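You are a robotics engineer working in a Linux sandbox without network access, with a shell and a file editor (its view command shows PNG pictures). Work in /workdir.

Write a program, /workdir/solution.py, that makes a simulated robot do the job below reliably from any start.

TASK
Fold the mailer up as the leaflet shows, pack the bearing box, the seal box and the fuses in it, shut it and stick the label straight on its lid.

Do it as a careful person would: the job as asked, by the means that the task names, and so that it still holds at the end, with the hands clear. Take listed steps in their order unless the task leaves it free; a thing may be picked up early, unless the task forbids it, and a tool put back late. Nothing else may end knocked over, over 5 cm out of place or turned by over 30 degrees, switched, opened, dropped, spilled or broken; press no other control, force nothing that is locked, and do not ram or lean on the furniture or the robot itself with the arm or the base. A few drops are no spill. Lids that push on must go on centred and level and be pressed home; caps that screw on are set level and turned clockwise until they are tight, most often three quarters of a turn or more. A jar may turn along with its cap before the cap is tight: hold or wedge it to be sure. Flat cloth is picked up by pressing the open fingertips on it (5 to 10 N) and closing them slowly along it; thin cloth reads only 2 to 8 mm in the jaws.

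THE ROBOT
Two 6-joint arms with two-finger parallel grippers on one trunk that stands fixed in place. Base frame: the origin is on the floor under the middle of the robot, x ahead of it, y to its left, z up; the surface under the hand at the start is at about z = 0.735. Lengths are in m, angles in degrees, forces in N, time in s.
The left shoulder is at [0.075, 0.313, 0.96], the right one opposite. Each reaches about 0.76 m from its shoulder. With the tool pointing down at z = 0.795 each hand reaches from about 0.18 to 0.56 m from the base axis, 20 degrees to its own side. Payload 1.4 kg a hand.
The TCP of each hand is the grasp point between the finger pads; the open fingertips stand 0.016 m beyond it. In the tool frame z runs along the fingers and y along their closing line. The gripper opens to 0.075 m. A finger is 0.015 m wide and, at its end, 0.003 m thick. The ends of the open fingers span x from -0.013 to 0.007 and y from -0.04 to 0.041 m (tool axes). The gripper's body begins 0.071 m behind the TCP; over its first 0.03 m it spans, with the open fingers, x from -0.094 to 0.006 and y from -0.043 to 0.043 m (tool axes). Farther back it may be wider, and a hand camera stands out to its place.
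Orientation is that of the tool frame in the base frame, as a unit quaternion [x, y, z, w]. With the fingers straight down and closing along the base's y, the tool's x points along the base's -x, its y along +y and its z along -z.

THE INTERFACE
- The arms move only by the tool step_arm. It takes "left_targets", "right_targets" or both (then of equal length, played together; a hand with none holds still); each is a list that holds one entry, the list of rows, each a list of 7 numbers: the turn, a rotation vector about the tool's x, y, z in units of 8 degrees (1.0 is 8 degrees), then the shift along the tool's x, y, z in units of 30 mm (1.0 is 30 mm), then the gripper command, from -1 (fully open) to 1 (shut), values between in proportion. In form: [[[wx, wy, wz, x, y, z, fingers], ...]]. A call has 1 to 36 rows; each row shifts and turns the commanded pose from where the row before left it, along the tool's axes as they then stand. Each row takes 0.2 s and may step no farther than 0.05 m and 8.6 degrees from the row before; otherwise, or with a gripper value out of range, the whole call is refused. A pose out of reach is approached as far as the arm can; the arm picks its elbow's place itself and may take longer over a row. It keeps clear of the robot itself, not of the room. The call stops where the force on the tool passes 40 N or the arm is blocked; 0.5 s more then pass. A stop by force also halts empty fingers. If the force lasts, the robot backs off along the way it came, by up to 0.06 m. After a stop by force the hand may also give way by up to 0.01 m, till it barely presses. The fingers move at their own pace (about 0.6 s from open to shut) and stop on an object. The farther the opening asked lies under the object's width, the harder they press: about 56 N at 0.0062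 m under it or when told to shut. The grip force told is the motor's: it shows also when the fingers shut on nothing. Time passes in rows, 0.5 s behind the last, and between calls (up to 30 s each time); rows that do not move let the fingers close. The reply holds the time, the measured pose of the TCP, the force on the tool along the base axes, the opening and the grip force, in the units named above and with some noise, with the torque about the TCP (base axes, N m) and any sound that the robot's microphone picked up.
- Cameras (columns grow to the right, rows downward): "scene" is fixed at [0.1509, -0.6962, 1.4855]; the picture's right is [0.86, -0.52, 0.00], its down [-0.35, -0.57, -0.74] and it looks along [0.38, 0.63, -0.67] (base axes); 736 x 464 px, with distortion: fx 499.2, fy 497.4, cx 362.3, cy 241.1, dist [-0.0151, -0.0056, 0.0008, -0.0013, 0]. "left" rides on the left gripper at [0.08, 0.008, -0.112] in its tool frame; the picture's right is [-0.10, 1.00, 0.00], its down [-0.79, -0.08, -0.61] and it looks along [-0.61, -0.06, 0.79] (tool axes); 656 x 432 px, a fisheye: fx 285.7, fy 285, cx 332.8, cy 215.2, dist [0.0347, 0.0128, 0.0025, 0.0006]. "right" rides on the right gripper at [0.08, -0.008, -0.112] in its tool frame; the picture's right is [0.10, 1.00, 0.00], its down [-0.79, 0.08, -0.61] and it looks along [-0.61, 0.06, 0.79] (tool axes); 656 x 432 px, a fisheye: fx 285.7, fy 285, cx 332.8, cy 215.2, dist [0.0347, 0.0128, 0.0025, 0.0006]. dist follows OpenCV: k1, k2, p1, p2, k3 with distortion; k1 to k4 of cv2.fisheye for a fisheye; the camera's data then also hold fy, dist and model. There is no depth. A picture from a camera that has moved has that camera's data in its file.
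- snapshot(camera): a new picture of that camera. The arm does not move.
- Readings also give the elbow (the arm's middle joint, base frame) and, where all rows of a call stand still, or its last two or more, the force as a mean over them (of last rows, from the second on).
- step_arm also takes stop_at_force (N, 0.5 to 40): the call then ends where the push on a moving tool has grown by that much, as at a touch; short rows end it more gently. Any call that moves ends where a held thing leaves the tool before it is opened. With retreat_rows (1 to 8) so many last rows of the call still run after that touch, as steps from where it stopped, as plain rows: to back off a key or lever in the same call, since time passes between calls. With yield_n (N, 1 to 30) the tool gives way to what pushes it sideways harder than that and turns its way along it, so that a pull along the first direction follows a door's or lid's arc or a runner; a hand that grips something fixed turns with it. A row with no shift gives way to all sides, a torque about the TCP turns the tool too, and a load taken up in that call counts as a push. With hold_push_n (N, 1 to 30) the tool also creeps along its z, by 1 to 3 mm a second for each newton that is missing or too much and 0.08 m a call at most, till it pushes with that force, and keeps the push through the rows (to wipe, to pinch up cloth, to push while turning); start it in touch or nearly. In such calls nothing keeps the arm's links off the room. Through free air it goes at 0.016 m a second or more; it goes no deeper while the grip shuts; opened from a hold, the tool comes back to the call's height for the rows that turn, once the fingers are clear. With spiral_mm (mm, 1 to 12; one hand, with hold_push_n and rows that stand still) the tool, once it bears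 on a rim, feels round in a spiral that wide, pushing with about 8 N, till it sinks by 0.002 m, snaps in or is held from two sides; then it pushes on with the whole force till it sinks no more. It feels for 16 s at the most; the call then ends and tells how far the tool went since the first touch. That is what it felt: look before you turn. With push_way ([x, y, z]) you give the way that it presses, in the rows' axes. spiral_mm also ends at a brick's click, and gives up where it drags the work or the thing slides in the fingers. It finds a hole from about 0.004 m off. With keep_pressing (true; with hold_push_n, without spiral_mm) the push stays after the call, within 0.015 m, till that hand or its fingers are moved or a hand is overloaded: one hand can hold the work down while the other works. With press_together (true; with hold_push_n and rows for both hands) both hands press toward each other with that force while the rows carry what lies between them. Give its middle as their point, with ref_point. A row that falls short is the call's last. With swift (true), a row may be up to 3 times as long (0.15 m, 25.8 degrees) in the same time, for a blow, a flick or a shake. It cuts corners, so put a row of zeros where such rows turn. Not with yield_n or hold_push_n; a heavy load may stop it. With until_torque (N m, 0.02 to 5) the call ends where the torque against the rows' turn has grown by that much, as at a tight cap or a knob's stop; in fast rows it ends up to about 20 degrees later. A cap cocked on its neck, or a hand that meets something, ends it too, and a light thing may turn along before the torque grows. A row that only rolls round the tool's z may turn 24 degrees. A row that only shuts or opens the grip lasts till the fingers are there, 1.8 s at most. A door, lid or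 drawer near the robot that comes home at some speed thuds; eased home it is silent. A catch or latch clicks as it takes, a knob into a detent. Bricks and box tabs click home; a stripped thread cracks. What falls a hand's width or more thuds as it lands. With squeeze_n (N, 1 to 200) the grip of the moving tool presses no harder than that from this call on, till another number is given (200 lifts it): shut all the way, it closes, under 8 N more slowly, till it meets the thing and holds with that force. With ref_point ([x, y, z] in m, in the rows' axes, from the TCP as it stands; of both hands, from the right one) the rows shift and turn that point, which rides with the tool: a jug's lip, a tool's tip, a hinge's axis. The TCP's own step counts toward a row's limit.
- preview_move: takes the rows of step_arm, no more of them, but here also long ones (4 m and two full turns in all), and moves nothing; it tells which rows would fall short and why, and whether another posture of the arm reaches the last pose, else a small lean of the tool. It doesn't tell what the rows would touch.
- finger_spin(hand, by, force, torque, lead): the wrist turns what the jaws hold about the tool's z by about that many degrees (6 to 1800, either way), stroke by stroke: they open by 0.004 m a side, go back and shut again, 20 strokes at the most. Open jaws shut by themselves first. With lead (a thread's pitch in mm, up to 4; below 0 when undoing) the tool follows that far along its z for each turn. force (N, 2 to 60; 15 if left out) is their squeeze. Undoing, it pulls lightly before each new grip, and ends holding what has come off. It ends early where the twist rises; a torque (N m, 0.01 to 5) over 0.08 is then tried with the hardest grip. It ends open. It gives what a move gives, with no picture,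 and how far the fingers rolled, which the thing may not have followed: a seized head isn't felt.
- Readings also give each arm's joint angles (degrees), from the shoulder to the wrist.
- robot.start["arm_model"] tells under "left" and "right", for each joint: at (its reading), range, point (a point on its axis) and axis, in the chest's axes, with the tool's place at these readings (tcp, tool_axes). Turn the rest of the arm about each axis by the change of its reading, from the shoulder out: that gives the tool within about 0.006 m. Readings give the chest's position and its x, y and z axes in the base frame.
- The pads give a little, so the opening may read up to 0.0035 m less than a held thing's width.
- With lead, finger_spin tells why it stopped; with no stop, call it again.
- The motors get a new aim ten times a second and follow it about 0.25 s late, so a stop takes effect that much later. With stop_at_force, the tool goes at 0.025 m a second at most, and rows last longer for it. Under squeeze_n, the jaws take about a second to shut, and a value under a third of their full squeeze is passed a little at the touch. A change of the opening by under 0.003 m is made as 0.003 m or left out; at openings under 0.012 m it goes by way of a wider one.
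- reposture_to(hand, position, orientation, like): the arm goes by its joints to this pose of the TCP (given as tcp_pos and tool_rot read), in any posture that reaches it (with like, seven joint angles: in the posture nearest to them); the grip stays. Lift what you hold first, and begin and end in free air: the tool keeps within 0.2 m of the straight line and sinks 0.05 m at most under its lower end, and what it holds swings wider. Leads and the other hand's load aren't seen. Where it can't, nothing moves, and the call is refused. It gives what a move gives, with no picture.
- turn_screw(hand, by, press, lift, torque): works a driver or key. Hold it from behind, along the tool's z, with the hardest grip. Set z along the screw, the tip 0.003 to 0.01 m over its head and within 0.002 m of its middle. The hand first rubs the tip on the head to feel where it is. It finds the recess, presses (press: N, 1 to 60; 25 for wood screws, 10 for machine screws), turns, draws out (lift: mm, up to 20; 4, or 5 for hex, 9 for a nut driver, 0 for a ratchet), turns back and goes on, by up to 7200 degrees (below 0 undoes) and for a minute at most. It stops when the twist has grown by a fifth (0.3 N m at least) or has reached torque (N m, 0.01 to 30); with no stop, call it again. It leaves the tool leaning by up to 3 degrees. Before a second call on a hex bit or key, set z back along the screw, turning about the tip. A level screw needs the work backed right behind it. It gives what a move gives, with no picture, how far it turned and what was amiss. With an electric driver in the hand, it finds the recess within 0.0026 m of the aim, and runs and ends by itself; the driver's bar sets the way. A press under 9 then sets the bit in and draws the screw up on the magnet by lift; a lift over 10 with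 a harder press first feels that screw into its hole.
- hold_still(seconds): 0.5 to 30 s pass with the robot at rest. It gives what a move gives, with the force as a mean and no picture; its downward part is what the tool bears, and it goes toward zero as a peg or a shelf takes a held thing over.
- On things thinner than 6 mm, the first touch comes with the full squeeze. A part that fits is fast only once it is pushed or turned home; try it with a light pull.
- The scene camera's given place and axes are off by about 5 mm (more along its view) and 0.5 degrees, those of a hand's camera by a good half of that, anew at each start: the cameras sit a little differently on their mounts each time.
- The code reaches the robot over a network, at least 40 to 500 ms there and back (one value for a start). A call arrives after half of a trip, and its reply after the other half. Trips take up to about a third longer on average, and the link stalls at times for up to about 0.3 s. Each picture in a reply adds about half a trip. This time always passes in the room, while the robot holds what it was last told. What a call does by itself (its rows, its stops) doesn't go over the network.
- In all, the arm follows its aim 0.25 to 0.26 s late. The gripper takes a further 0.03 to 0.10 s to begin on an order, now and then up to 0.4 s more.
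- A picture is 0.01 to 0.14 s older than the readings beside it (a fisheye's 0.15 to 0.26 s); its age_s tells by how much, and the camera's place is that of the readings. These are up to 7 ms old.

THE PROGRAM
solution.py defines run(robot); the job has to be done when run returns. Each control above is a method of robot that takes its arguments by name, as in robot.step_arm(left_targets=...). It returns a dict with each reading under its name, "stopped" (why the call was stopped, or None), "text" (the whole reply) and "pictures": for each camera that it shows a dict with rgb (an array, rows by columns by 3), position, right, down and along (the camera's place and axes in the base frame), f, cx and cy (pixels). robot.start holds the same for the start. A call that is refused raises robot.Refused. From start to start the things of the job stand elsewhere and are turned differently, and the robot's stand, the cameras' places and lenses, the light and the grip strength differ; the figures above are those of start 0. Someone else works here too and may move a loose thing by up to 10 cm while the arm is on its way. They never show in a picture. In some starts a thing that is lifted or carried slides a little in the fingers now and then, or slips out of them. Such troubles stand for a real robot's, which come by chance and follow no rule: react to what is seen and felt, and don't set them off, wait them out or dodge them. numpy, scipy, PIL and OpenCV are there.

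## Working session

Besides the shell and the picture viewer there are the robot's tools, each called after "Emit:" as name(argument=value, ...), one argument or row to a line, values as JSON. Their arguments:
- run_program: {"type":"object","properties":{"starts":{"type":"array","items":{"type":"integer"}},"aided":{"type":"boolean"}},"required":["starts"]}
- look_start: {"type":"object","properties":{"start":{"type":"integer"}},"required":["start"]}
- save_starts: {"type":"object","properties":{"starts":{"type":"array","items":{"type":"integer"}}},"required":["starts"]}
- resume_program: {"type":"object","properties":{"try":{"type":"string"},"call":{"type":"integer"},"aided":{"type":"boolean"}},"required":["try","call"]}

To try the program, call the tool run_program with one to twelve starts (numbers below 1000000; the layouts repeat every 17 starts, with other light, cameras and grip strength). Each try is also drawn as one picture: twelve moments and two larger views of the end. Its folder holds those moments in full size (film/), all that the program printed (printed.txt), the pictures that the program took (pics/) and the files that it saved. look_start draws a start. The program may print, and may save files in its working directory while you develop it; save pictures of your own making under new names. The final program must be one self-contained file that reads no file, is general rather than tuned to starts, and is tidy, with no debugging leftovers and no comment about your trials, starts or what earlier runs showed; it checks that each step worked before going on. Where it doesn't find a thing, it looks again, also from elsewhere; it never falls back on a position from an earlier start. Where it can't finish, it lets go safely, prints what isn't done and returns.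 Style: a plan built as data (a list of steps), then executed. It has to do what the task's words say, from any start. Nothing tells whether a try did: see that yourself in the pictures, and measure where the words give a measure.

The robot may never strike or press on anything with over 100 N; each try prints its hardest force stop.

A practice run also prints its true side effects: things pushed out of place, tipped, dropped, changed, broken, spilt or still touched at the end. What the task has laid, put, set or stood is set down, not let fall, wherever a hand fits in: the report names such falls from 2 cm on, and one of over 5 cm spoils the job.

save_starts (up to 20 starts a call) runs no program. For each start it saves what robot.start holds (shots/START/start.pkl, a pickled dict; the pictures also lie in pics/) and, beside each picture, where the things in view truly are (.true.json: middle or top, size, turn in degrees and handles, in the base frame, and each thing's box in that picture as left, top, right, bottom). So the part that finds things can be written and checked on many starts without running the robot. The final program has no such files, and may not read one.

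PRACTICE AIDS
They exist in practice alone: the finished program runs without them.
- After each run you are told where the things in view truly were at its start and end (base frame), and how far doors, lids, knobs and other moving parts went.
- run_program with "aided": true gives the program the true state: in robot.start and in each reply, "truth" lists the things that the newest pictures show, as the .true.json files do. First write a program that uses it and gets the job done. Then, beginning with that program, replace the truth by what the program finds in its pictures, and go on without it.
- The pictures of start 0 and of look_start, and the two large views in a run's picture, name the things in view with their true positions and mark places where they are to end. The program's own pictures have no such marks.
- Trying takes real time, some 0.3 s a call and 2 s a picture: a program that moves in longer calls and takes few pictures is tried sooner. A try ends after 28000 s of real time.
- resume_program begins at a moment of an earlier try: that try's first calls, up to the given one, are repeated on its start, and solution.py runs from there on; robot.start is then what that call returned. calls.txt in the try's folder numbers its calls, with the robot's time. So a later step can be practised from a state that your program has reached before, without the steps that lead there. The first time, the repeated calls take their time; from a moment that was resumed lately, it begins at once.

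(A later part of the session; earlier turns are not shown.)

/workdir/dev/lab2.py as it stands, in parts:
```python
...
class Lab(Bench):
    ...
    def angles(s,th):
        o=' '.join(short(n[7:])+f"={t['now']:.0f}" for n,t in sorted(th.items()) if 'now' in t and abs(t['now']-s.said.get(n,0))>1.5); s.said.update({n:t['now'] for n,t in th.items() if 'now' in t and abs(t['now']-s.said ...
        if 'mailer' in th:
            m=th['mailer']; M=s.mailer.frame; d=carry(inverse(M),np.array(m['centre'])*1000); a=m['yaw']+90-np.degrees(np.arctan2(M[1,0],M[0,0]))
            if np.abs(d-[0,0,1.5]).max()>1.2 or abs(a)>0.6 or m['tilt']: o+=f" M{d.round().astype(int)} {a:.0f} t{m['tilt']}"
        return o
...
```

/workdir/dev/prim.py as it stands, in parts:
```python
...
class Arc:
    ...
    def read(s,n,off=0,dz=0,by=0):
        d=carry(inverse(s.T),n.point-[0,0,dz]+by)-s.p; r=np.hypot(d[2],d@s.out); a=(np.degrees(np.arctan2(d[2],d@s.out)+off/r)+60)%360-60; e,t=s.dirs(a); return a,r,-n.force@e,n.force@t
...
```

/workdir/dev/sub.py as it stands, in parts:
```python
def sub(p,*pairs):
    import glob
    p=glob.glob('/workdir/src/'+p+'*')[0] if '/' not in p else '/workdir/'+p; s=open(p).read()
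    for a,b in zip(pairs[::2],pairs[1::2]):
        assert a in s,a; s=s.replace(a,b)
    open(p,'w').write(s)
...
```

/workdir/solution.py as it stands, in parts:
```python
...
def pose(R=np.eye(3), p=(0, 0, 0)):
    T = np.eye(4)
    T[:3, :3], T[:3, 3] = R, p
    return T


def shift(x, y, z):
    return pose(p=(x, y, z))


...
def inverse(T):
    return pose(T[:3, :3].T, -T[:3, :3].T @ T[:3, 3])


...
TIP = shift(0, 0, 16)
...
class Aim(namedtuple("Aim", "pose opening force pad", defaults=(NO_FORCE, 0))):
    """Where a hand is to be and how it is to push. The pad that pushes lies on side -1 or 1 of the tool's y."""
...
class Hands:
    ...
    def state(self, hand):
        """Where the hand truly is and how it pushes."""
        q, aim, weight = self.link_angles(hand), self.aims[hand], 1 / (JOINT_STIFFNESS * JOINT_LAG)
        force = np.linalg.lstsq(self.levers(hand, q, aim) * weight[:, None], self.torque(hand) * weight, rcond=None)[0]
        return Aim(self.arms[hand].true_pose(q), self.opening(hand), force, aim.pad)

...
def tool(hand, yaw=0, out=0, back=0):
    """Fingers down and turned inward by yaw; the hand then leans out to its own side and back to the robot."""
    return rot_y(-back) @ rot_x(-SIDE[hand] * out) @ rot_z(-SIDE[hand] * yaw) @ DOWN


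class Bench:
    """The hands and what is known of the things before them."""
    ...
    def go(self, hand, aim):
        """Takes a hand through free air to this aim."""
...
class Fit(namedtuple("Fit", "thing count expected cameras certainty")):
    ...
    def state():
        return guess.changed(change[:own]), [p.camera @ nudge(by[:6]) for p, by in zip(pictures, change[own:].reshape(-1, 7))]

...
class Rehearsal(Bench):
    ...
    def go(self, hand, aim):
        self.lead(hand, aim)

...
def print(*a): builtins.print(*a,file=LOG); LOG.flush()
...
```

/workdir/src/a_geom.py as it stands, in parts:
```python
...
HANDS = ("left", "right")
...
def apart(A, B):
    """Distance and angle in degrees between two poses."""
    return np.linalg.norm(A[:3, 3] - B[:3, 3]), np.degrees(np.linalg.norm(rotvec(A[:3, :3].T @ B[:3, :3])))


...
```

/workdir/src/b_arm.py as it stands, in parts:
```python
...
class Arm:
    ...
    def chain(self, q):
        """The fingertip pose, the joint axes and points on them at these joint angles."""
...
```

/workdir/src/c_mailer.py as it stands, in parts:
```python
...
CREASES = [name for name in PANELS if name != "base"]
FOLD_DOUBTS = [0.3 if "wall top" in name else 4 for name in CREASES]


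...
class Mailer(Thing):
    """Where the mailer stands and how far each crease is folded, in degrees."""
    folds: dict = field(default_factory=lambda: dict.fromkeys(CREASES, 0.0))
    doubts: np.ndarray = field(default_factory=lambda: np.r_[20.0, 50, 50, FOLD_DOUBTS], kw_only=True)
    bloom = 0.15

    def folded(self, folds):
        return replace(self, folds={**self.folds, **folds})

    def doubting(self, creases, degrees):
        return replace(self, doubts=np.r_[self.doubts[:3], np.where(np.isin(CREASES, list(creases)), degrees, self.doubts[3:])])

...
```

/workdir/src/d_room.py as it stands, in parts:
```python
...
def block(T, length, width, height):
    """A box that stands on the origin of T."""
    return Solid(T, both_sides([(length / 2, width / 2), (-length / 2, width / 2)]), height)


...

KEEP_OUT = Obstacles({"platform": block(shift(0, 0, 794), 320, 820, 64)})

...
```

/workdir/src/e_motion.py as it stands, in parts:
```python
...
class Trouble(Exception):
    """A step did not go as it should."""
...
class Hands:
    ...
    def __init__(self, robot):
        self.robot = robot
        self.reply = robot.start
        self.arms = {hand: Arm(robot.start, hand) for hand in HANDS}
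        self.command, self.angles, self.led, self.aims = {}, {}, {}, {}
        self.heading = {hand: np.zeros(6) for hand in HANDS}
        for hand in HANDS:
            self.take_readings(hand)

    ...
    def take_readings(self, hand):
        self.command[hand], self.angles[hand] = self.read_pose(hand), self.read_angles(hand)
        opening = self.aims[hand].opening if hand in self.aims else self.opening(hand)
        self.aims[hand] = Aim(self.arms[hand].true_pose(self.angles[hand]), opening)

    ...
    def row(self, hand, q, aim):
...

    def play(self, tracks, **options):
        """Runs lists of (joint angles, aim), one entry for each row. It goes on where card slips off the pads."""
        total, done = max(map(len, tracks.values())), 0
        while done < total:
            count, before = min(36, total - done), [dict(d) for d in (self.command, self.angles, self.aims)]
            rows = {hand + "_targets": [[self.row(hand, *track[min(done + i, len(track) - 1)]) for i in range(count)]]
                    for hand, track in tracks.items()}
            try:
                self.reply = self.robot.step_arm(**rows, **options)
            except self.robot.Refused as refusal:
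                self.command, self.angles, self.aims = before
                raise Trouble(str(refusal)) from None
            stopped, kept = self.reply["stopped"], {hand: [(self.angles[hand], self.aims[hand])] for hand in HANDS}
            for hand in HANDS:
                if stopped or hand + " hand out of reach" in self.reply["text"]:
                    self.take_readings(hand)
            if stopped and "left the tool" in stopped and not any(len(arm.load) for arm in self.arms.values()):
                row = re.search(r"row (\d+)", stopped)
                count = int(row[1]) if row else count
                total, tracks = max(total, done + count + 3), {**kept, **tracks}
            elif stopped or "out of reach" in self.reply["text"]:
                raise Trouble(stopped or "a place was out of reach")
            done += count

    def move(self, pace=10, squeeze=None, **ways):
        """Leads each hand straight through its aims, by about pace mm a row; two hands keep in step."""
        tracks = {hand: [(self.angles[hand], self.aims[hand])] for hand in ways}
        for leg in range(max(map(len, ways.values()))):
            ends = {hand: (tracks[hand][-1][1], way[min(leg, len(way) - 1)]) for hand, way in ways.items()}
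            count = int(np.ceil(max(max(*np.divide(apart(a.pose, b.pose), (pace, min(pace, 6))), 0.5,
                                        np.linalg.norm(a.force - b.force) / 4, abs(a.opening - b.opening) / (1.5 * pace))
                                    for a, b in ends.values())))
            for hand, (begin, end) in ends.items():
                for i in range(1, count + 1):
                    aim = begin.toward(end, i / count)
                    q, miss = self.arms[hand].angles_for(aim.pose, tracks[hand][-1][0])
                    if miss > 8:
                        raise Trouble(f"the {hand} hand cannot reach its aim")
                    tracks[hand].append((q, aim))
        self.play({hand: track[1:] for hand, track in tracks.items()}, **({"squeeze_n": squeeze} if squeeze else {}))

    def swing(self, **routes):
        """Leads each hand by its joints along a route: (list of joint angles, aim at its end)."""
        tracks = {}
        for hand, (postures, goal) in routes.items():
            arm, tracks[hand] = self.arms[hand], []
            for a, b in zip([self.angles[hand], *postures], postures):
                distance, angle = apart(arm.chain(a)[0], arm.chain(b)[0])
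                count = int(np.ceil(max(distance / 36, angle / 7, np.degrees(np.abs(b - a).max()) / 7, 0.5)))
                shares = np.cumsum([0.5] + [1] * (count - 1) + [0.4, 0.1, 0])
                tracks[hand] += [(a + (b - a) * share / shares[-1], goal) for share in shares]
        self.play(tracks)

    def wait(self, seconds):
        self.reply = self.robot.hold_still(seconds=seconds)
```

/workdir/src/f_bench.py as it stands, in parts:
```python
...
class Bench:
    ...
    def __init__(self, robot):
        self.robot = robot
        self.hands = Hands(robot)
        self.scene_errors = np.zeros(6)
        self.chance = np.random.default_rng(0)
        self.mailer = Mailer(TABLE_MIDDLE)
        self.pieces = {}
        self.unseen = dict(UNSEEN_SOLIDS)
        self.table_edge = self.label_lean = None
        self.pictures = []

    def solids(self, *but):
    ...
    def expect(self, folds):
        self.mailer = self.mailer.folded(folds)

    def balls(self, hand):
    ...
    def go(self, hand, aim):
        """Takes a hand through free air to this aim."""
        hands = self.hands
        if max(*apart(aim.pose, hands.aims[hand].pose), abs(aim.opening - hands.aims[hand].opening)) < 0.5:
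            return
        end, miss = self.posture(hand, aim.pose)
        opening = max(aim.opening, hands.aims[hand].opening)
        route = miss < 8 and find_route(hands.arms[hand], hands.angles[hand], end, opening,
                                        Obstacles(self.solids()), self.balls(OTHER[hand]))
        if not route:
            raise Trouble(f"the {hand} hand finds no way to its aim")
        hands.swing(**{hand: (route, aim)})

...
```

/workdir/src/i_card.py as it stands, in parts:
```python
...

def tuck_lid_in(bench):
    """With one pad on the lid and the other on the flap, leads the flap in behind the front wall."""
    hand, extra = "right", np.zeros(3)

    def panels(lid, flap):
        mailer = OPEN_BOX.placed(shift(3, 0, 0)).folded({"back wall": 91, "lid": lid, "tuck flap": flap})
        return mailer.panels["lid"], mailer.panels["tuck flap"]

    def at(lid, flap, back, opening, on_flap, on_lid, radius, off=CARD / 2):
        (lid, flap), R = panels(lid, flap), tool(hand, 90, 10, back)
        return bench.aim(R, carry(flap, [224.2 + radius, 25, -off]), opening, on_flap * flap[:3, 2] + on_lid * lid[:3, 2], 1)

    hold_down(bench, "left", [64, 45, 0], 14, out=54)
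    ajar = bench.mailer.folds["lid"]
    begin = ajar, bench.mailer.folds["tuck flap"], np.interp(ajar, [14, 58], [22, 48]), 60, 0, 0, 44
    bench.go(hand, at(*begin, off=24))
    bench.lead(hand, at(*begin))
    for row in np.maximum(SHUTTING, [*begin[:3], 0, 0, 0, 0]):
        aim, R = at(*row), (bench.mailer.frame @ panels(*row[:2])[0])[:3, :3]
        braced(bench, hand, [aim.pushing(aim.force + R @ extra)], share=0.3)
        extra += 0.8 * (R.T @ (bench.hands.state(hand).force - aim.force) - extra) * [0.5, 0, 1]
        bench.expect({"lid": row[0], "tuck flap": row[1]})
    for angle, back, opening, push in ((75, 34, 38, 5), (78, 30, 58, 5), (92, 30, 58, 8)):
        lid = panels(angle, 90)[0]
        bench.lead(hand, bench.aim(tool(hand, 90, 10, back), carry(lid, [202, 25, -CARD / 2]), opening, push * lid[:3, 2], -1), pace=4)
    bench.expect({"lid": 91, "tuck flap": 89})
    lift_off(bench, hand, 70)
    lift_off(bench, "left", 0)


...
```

```bash
cd /workdir && grep '^#1[2-7]' runs/065_start8/log.txt; (./lg 065_start8 18 | head -24; echo;  ./lg 064 18) | grep -v ' go\|pull_mailer\|^glance\|^insp.\{0,18\}$' | sed 's/ [lr][fb]e=[-0-9]*([-0-9]*)//g; s/ [f]w=[-0-9]*([-0-9]*)//g;s/tuck_lid_in//' | cut -c3-165
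```

```text
#12[296] @402,-56,-1  bb@6,41,11,89 t0
#13[317] @402,-55,-1  sb@23,-26,16,90 t0
#14[338] @404,-54,-1  f@-24,-31,13,0 t0
#15[360] @408,-54,-1 rlw=93 
#16[382] @410,-55,-1 llw=93 
#17[408] @412,-34,9 tf=49 

[411] l-52,42,38 d5,2,-1 F0,-2,-4 w2.4 close_on_card M8,1,-0
[413] l-51,64,80 d6,4,-3 F0,-2,-4 w26.2 let_go M10,5,1
[419] l70,47,2 d6,2,2 F0,-2,-16 w0.0 hold_down M4,3,0
[421] r28,24,196 d6,-1,-3 F0,0,-0 w59.8  M4,3,0
[422] r8,24,168 d5,-1,-2 F-1,0,-2 w56.4 l69,47,2 d5,2,2 F0,-2,-16 w0.0  M4,3,0 l=12(1) tf=79(48)
[423] r16,22,158 d7,-3,1 F1,1,-5 w47.3 l68,46,2 d4,1,2 F0,-1,-15 w0.0  M4,3,0 tf=106(85)
[424] r1,22,143 d3,-3,-3 F0,0,-5 w37.1 l68,46,2 d4,1,2 F0,-1,-15 w0.0  M4,3,0 l=13(6) tf=117(105)
[425] r-18,22,117 d4,-3,-8 F-2,-1,-2 w35.7 l68,46,2 d4,1,2 F0,-1,-16 w0.0  M4,3,0 l=30(14) tf=126(112)
[426] r-32,23,96 d4,-2,-6 F-3,-1,1 w36.0 l68,46,2 d4,1,2 F0,-1,-16 w0.0  M4,3,0 l=45(30) tf=124(114)
[427] r-38,23,80 d5,-2,-2 F-3,0,0 w36.0 l68,46,2 d4,1,2 F0,-2,-16 w0.0  M4,3,0 l=55(46) tf=123(114)
[428] r-44,22,68 d2,-3,-3 F-2,0,0 w36.0 l69,46,2 d5,1,2 F0,-2,-16 w0.0  M5,3,0 l=65(58)
[429] r-49,22,59 d0,-3,-7 F-4,-1,2 w35.7 l69,47,2 d5,2,2 F0,-2,-16 w0.0  M5,3,0 l=72(66)
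[430] r-50,22,59 d0,-3,-4 F-4,0,1 w35.7 l70,48,3 d6,3,3 F1,-2,-16 w0.0  M5,3,0
[431] r-22,24,80 d4,-1,-4 F-4,-1,-2 w38.1  M4,3,0
[432] r-9,24,91 d18,-1,12 F-5,1,-5 w58.1  l=63(73)
[433] r-6,25,91 d23,0,33 F1,3,-14 w57.8  l=62(73)


[412] l65,43,0 d1,-2,0 F0,0,-14 w0.0 hold_down
[414] r24,25,201 d-1,0,2 F1,0,-1 w60.1  rlw=101(95)
[415] r3,26,174 d0,1,4 F0,0,-3 w56.9 l65,42,1 d1,-3,1 F0,1,-14 w0.0  rlw=101(95) l=10(-0) tf=79(50)
[416] r13,26,160 d4,1,3 F2,0,-5 w46.8 l64,41,0 d0,-4,0 F-1,1,-14 w0.0  rlw=101(95) tf=108(85)
[417] r5,26,152 d7,1,7 F2,0,-7 w36.4 l64,42,0 d0,-3,0 F-1,1,-14 w0.0  rlw=101(95) l=12(6) tf=115(105)
[418] r-28,25,120 d-6,0,-5 F3,0,-5 w36.7 l64,41,0 d0,-4,0 F-1,1,-14 w0.0  rlw=101(95) l=35(14)
[419] r-35,25,105 d1,0,3 F3,0,-3 w36.4 l64,42,0 d0,-3,0 F-1,1,-14 w0.0  rlw=101(95) l=43(30)
[420] r-41,25,89 d2,0,6 F6,1,-4 w36.7 l63,41,0 d-1,-4,0 F-2,1,-14 w0.0  rlw=101(95) l=53(46)
[421] r-42,25,80 d4,0,9 F6,0,-3 w36.7 l63,42,0 d-1,-3,0 F-2,1,-14 w0.0  rlw=101(95)
[422] r-44,25,75 d5,0,8 F5,0,-3 w36.4 l63,42,0 d-1,-3,0 F-2,1,-14 w0.0  rlw=101(95)
[423] r-43,22,75 d-18,-3,-13 F1,0,-4 w39.2  M-9,-3,2 rlw=101(95) l=82(69) tf=97(108)
[424] r-43,19,74 d-19,-6,-14 F1,0,-2 w44.3  M-10,-3,2 rlw=101(95) l=82(69) tf=97(108)
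[425] r-40,18,73 d-15,-7,-14 F0,0,-2 w58.7  M-10,-3,2 rlw=101(95) l=83(69) tf=96(108)
[426] r-40,17,59 d-11,-8,1 F4,1,-9 w58.7  M-10,-3,2 rlw=101(95) l=92(69) tf=88(108)
[427] r-40,17,59 d-11,-8,1 F4,1,-9 w58.7  M-10,-3,2 rlw=101(95) l=92(69) tf=88(108)
[428] r-33,27,132 d-4,2,4 F2,0,-1 w58.3 lift_off M-9,-3,2 rlw=101(95)
[429] l62,42,2 d-2,-3,2 F0,0,-1 w0.0 lift_off M-9,-3,2 rlw=101(95)
sp[434] rlw=101(95) l=92(99) tf=88(74)
[436] l66,40,1 d2,-5,1 F0,1,-14 w0.0 hold_down rlw=101(95) l=92(99) tf=88(74)
437] stopped in row 21 (right hand): the force on the tool passed its limit at 40 N (the readings are from after the stop); the command
 the lid in: stopped in row 21 (right hand): the force on the tool passed its limit at 40 N (the readings are from after the stop); the commanded pose is now the m
[438] l64,73,29 d-3,3,-11 F0,1,3 w15.8 back_off rlw=101(95) l=92(99) tf=88(74)
[439] r-86,19,92 d-1,-1,-3 F0,0,0 w74.5 back_off rlw=101(95) l=91(99) tf=88(74)
sp[444] rlw=101(95) l=91(101) tf=88(74)
[446] l64,48,-0 d0,3,-0 F0,-1,-13 w0.0 hold_down rlw=101(95) l=91(101) tf=88(74)
448] stopped in row 5 (right hand): the force on the tool passed its limit at 42 N (the readings are from after the stop); the commande
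[448] r-57,33,49 d0,0,-0 F0,0,1 w59.8  rlw=101(95) l=92(101) tf=88(74)
 the lid in: stopped in row 5 (right hand): the force on the tool passed its limit at 42 N (the readings are from after the stop); the commanded pose is now the me
[449] l61,80,31 d-4,2,-9 F0,1,3 w15.8 back_off rlw=101(95) l=92(101) tf=88(74)
[450] r-65,32,89 d5,2,-7 F-4,-1,7 w74.9 back_off rlw=101(95) l=92(101) tf=88(74)
sp[455] rlw=101(95) l=92(98) tf=88(78)
[457] l62,47,-0 d-2,2,-0 F1,-1,-13 w0.0 hold_down rlw=101(95) l=92(98) tf=88(78)
459] stopped in row 5 (right hand): the force on the tool passed its limit at 40 N (the readings are from after the stop); the commande
[459] r-61,20,47 d0,0,-0 F0,0,1 w59.8  rlw=101(95) l=92(98) tf=88(78)
 the lid in: stopped in row 5 (right hand): the force on the tool passed its limit at 40 N (the readings are from after the stop); the commanded pose is now the me
[460] l62,81,27 d-4,4,-12 F0,1,3 w15.8 back_off rlw=101(95) l=92(98) tf=88(78)
[461] r-69,27,88 d5,7,-6 F-4,-2,7 w74.5 back_off rlw=101(95) l=92(98) tf=88(78)
466] @400,-34,6 l=92 tf=88 
```

```bash
cd /workdir && cat > dev/e31.py <<'E'

def run(robot):
    np.set_printoptions(precision=1,suppress=True)
    b=Bench(robot); H=b.hands; h='right'; b.unseen={}
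    def tour(tag):
        o=[]
        for p in ([380,-300,900],[330,-150,860],[420,-200,880]):
            b.go(h,Aim(pose(tool(h,back=10),p),0)); o.append(H.state(h).point-H.aims[h].point)
        print(tag,*o)
    tour('a'); tour('a')
    H.command[h]=shift(6,-5,7)@H.command[h]; tour('corrupt')
    T=H.command[h]@inverse(TIP); t=H.reply['time']
    H.reply=robot.reposture_to(hand=h,position=(T[:3,3]/1000).tolist(),orientation=Rotation.from_matrix(T[:3,:3]).as_quat().tolist(),like=H.reply[h+'_joint angles'])
    print([l for l in H.reply['text'].split('\n') if not l.startswith(('left','right_','chest'))],H.reply['time']-t,H.state(h).point-H.aims[h].point,[k for k in H.reply if 'left' not in k and 'right' not in k])
    tour('sync'); tour('sync')
    h='left'; b.go(h,Aim(pose(tool(h,back=10),[380,300,900]),0)); print(H.state(h).point-H.aims[h].point)
E
cat src/*.py dev/e31.py > solution.py
```

```text
(no output)
```

Emit:
run_program(
  starts=[0],
  aided=true,
)

```text
start 0: the program ran to its end; ended at 36 s after 17 calls; force stops 0; side effects: none; picture: runs/066_start0/film.png
truly, at the start (base frame, m): mailer middle [0.364, -0.08, 0.736], turned -92.0 degrees; bearing box middle [0.63, 0.273, 0.753], turned 65.0 degrees; mailer inside top [0.368, -0.08, 0.738], turned -92.0 degrees; seal box middle [0.562, 0.324, 0.758], turned 54.0 degrees; fuses middle [0.493, 0.375, 0.755], turned 64.0 degrees; label middle [0.409, -0.417, 0.81], turned -79.0 degrees; mailer front wall middle [0.279, -0.077, 0.736], turned to 0.0 degrees (shut 90.0, open 0.0); mailer right front ear middle [0.276, -0.192, 0.736], turned to -0.0 degrees (shut 90.0, open 0.0); mailer right outer wall middle [0.36, -0.202, 0.736], turned to -0.0 degrees (shut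 90.0, open 0.0); mailer right wall top middle [0.358, -0.235, 0.736], turned to 0.0 degrees (shut 90.0, open 0.0); mailer back wall middle [0.449, -0.083, 0.736], turned to -0.0 degrees (shut 90.0, open 0.0); mailer right inner wall middle [0.357, -0.267, 0.736], turned to 0.0 degrees (shut 90.0, open 0.0); mailer right back ear middle [0.444, -0.198, 0.736], turned to 0.0 degrees (shut 90.0, open 0.0); mailer left front ear middle [0.283, 0.038, 0.736], turned to -0.0 degrees (shut 90.0, open 0.0); mailer left outer wall middle [0.368, 0.042, 0.736], turned to -0.0 degrees (shut 90.0, open 0.0); mailer left wall top middle [0.369, 0.075, 0.736], turned to 0.0 degrees (shut 90.0, open 0.0)
truly, at the end (base frame, m): mailer middle [0.364, -0.08, 0.736], turned -92.0 degrees; bearing box middle [0.63, 0.273, 0.753], turned 65.0 degrees; mailer inside top [0.368, -0.08, 0.738], turned -92.0 degrees; seal box middle [0.562, 0.324, 0.758], turned 54.0 degrees; fuses middle [0.493, 0.375, 0.755], turned 64.0 degrees; label middle [0.409, -0.417, 0.81], turned -79.0 degrees; mailer right back ear middle [0.444, -0.198, 0.736], turned to 0.0 degrees (shut 90.0, open 0.0); mailer right outer wall middle [0.36, -0.202, 0.736], turned to -0.0 degrees (shut 90.0, open 0.0); mailer right wall top middle [0.358, -0.235, 0.736], turned to 0.0 degrees (shut 90.0, open 0.0); mailer right inner wall middle [0.357, -0.267, 0.736], turned to 0.0 degrees (shut 90.0, open 0.0); mailer right lid wing middle [0.531, -0.189, 0.736], turned to 0.0 degrees (shut 90.0, open 0.0); mailer back wall middle [0.449, -0.083, 0.736], turned to -0.0 degrees (shut 90.0, open 0.0); mailer right front ear middle [0.276, -0.192, 0.736], turned to -0.0 degrees (shut 90.0, open 0.0); mailer lid middle [0.533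, -0.086, 0.736], turned to -0.0 degrees (shut 90.0, open 0.0); mailer front wall middle [0.279, -0.077, 0.736], turned to 0.0 degrees (shut 90.0, open 0.0); label feeder middle [0.451, -0.409, 0.772], turned -79.0 degrees
truly, parts that move: mailer front wall turns from 90 (shut) to 0 (open) degrees: 0 at the start, 0 to 0 on the way, 0 at the end; mailer right front ear turns from 90 (shut) to 0 (open) degrees: -0 at the start, -0 to -0 on the way, -0 at the end; mailer right outer wall turns from 90 (shut) to 0 (open) degrees: -0 at the start, -0 to -0 on the way, -0 at the end; mailer right wall top turns from 90 (shut) to 0 (open) degrees: 0 at the start, 0 to 0 on the way, 0 at the end; mailer back wall turns from 90 (shut) to 0 (open) degrees: -0 at the start, -0 to -0 on the way, -0 at the end; mailer right inner wall turns from 90 (shut) to 0 (open) degrees: 0 at the start, 0 to 0 on the way, 0 at the end; mailer right back ear turns from 90 (shut) to 0 (open) degrees: 0 at the start, 0 to 0 on the way, 0 at the end; mailer left front ear turns from 90 (shut) to 0 (open) degrees: -0 at the start, -0 to -0 on the way, -0 at the end
a [-0.2  0.5 -0.8] [ 0.8 -1.7  1.5] [-0.9 -1.8 -0.1]
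a [-2.2  0.4 -0.7] [-0.3 -0.6 -0.1] [ 0.7 -0.1  0.7]
corrupt [-9.6  6.7 -8.2] [-5.4  5.7 -8.7] [-7.1  3.8 -7.6]
['time: 20.3'] 0.9000000000000021 [ 0.2 -0.1  0.1] ['stopped', 'text', 'time', 'chest position', 'chest axes', 'truth', 'pictures']
sync [-0.   1.3 -0.2] [-0.5  0.3 -1.8] [-0.3  0.2  0.9]
sync [-0.9 -0.5 -1.4] [-1.  -0.3  1. ] [-0.2 -0.3 -1.9]
[ 0.2 -0.7 -0.5]
```

```bash
cd /workdir
cat dev/sub.py; python - <<'E'
import sys; sys.path.insert(0,'dev')
from sub import *
sub('e_','''        self.heading = {hand: np.zeros(6) for hand in HANDS}
        for hand in HANDS:''','''        self.heading = {hand: np.zeros(6) for hand in HANDS}
        self.adrift, self.clicks = set(HANDS), 0
        for hand in HANDS:''')
s=open('src/e_motion.py').read()
a=s.index('    def play(self'); b=s.index('    def move(self')
s=s[:a]+'''    def send(self, tracks, **options):
        """Makes one call, and gives how many of its rows were run."""
        rows, beliefs = [], [(dict(self.command), dict(self.angles), dict(self.aims))]
        for entries in zip(*tracks.values()):
            rows.append([self.row(hand, *entry) for hand, entry in zip(tracks, entries)])
            beliefs.append((dict(self.command), dict(self.angles), dict(self.aims)))
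        try:
            self.reply = self.robot.step_arm(**{hand + "_targets": [list(own)] for hand, own in zip(tracks, zip(*rows))}, **options)
        except self.robot.Refused as refusal:
            self.command, self.angles, self.aims = beliefs[0]
            raise Trouble(str(refusal)) from None
        self.clicks += self.reply["text"].count("click")
        cut = re.search(r"(?:stopped in|out of reach.*?) row (\\d+)", self.reply["text"])
        if cut:
            self.command, self.angles, self.aims = beliefs[int(cut[1])]
            self.adrift.update(HANDS)
        return int(cut[1]) if cut else len(rows)

    def play(self, tracks, **options):
        """Runs lists of (joint angles, aim), one entry for each row. It goes on where card slips off the pads."""
        total, done = max(map(len, tracks.values())), 0
        while done < total:
            rows = range(done, min(done + 36, total))
            done += self.send({hand: [track[min(i, len(track) - 1)] for i in rows] for hand, track in tracks.items()}, **options)
            if stopped := self.reply["stopped"]:
                total, tracks = max(total, done + 3), {hand: [(self.angles[hand], self.aims[hand])] for hand in HANDS} | tracks
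                self.adrift.update(HANDS)
                for hand in HANDS:
                    self.take_readings(hand)
                if "left the tool" not in stopped or any(len(arm.load) for arm in self.arms.values()):
                    raise Trouble(stopped)
            elif "out of reach" in self.reply["text"]:
                raise Trouble("a place was out of reach")

    def anchor(self, hand):
        """After a stop the commanded pose is known only roughly. Naming it outright makes it exact again."""
        tcp = self.command[hand] @ inverse(TIP)
        with suppress(self.robot.Refused):
            self.reply = self.robot.reposture_to(hand=hand, position=(tcp[:3, 3] / 1000).tolist(), like=self.reply[hand + "_joint angles"],
                                                 orientation=Rotation.from_matrix(tcp[:3, :3]).as_quat().tolist())
            self.adrift.discard(hand)

'''+s[b:]
a=s.index('    def swing(self'); b=s.index('    def wait(self')
s=s[:a]+'''    def swing(self, hand, postures, goal):
        """Leads a hand by its joints through free air."""
        arm, track = self.arms[hand], []
        for a, b in zip([self.angles[hand], *postures], postures):
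            distance, angle = apart(arm.chain(a)[0], arm.chain(b)[0])
            count = int(np.ceil(max(distance / 36, angle / 7, np.degrees(np.abs(b - a).max()) / 7, 0.5)))
            shares = np.cumsum([0.5] + [1] * (count - 1) + [0.4, 0.1, 0])
            track += [(a + (b - a) * share / shares[-1], goal) for share in shares]
        self.play({hand: track})
        if hand in self.adrift:
            self.anchor(hand)

'''+s[b:]
open('src/e_motion.py','w').write(s)
sub('f_','hands.swing(**{hand: (route, aim)})','hands.swing(hand, route, aim)',
 '''        self.mailer = self.mailer.folded(folds)
''','''        self.mailer = self.mailer.folded(folds).doubting([name for name in folds if name not in self.fixed], 4)
''','''        self.pictures = []
''','''        self.pictures, self.sightings = [], []
        self.fixed = {side + " wall top" for side in HANDS}
''')
sub('c_','FOLD_DOUBTS = [0.3 if "wall top" in name else 4 for name in CREASES]\n','',"np.r_[20.0, 50, 50, FOLD_DOUBTS]","np.r_[20, 50, 50, [0.3] * len(CREASES)]")
sub('d_','block(shift(0, 0, 794), 320, 820, 64)','block(shift(0, 0, 790), 336, 820, 72)')
E
grep -n "FOLD_DOUBTS\|doubts\|swing(" src/g_camera.py src/h_sight.py dev/dry.py dev/maps.py | cut -c1-170; cat dev/dry.py
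```

```text
def sub(p,*pairs):
    import glob
    p=glob.glob('/workdir/src/'+p+'*')[0] if '/' not in p else '/workdir/'+p; s=open(p).read()
    for a,b in zip(pairs[::2],pairs[1::2]):
        assert a in s,a; s=s.replace(a,b)
    open(p,'w').write(s)
def redef(p,name,text):
    """replace a top-level def/class"""
    import glob,re
    p=glob.glob('/workdir/src/'+p+'*')[0]; s=open(p).read()
    m=re.search(r'^(def|class) '+name+r'\b.*?(?=\n\n\n|\n*\Z)',s,re.S|re.M); assert m,name
    open(p,'w').write(s[:m.start()]+text.strip('\n')+s[m.end():] if text else s[:m.start()].rstrip('\n')+s[m.end():])
src/g_camera.py:207:    doubts = np.concatenate([guess.doubts] + [np.append(camera_doubt, guess.bloom)] * len(pictures))
src/g_camera.py:208:    own, change = len(guess.doubts), np.zeros(len(doubts))
src/g_camera.py:219:                normals, J = edges.normals @ camera[:3, :3], np.zeros((len(offsets), len(doubts)))
src/g_camera.py:225:        rows = np.vstack([np.zeros((0, 3 + len(doubts))), *rows])
src/g_camera.py:227:        (offsets, noise, counted), J, step = rows[:, :3].T, rows[:, 3:], np.zeros(len(doubts))
src/g_camera.py:231:            step = np.linalg.solve(certainty + np.diag(doubts ** -2), J.T @ (weights * offsets) - change / doubts ** 2)
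src/h_sight.py:33:    blank = search_thing([picture], replace(guess, doubts=guess.doubts * 1e-4), reach, turn, margin=14)
src/h_sight.py:221:            loose = [name for name, doubt in zip(CREASES, fit.thing.doubts[3:]) if doubt > 1]
src/h_sight.py:237:    fit = fit_thing(take_pictures(bench, hand), replace(piece, doubts=np.array([4.0, 5, 5])), 9, others=bench.mailer.solids())
# dry run of the plan: reach and clearances.  usage: dry.py layouts... [from=word]
exec(open('/workdir/dev/env.py').read()); import traceback,time
def short(n): return ''.join(w[0] for w in n.split())
Bench.glance=lambda b,*c:None
def see_closely(b,h,p): return p
def find_item(b,n): return b.pieces[n]
def is_labelled(b): return True
for s in PLAN:
    if getattr(s.check,'__name__','')=='is_labelled': s.check=is_labelled
def inspect(b,c=()):
    for hand in sorted(HANDS, key=lambda hand: -b.hands.aims[hand].pose[2, 3]): stand_by(b,hand)
VERB='-v' in sys.argv
def rig(i):
    b=layout(i); H=b.hands; worst={}; rows=[0]; grip={}
    def play(tracks,**o):
        n=max(map(len,tracks.values())); rows[0]+=n+4; O=Obstacles(b.solids())
        for i in range(n):
            for h,t in tracks.items(): H.row(h,*t[min(i,len(t)-1)])
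            if i%2 and i<n-1: continue
            B={h:b.balls(h) for h in HANDS}
            def note(k,g): worst[k]=min(worst.get(k,1e9),g)
            note('arms',ball_gap(B['left'],B['right'])-10)
            C={h:arm_balls(H.arms[h],H.led.get(h,H.angles[h]),H.aims[h].opening) for h in HANDS}
            note('cmd',min(ball_gap(C['left'],C['right']),ball_gap(C['left'],B['right']),ball_gap(B['left'],C['right']))-10)
            for h in tracks:
                note(h[0]+':cmdbody',body_gap(H.arms[h],H.angles[h]+H.levers(h,H.angles[h],H.aims[h])@H.aims[h].force/JOINT_STIFFNESS,H.aims[h].opening)-4)
                a=H.arms[h]; q=H.angles[h]; far=B[h][np.linalg.norm(B[h][:,:3]-B[h][0,:3],axis=1).clip(None,np.linalg.norm(B[h][:,:3]-B[h][len(FINGER_BALLS),:3],axis=1))>25]
                if not len(a.load):
                  for k,g in zip(O.names,O.gaps(far)):
                    if VERB or k not in (*PANELS,*ITEMS,'label'): note(h[0]+':'+(short(k) if k in PANELS else k),g)
                m=np.degrees(np.minimum(q-a.limits[:,0],a.limits[:,1]-q)); note(f'{h[0]}:J{m.argmin()+1}',m.min())
    H.play=play; H.state=lambda h:H.aims[h]; H.wait=lambda t:None
    def opening(h):
        f=sys._getframe(1); return f.f_locals['hold'].width if 'hold' in f.f_locals else max(H.aims[h].opening,2)
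    H.opening=opening; return b,worst,rows
def dry(i):
    b,worst,rows=rig(i); out=f'## {i}'; inspect(b); worst.clear()
    for k,s in enumerate(PLAN):
        o=''; F=b.mailer.frame
        try:
            for t in range(s.tries):
                if t and s.is_done(b): break
                t0=time.process_time(); make_room(b,s.rehearsal or s.action,s.place); t0=time.process_time()-t0; o+=' cpu%.0f'%t0*(t0>5); o+=''.join(f' m{k}={g:.0f}' for k,g in worst.items() if g<6); worst.clear(); s.action(b); inspect(b)
            else: o+=' NOTDONE'
            if t>1: o+=f' x{t}'
        except Trouble as e: o+=f' TROUBLE {e} {[(f.name,f.lineno) for f in traceback.extract_tb(e.__traceback__)[1:-1]]}'
        if F is not b.mailer.frame: o+=' @%.0f,%.0f,%.0f'%(*b.mailer.frame[:2,3],heading(b.mailer.frame))
        o+=''.join(f' {k}={g:.0f}' for k,g in worst.items() if g<6); worst.clear()
        if o: out+=('\n' if VERB else ' |')+f'{k}'+(' '+s.name if VERB else '')+o
        if 'TROUBLE' in o: break
    return out+' T%.0f'%(rows[0]/5)
if __name__=='__main__':
    from multiprocessing import get_context
    with get_context('fork').Pool(2) as p:
        for o in p.imap(dry,[int(a) for a in sys.argv[1:] if a.isdigit()] or range(17)): print(o)
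```

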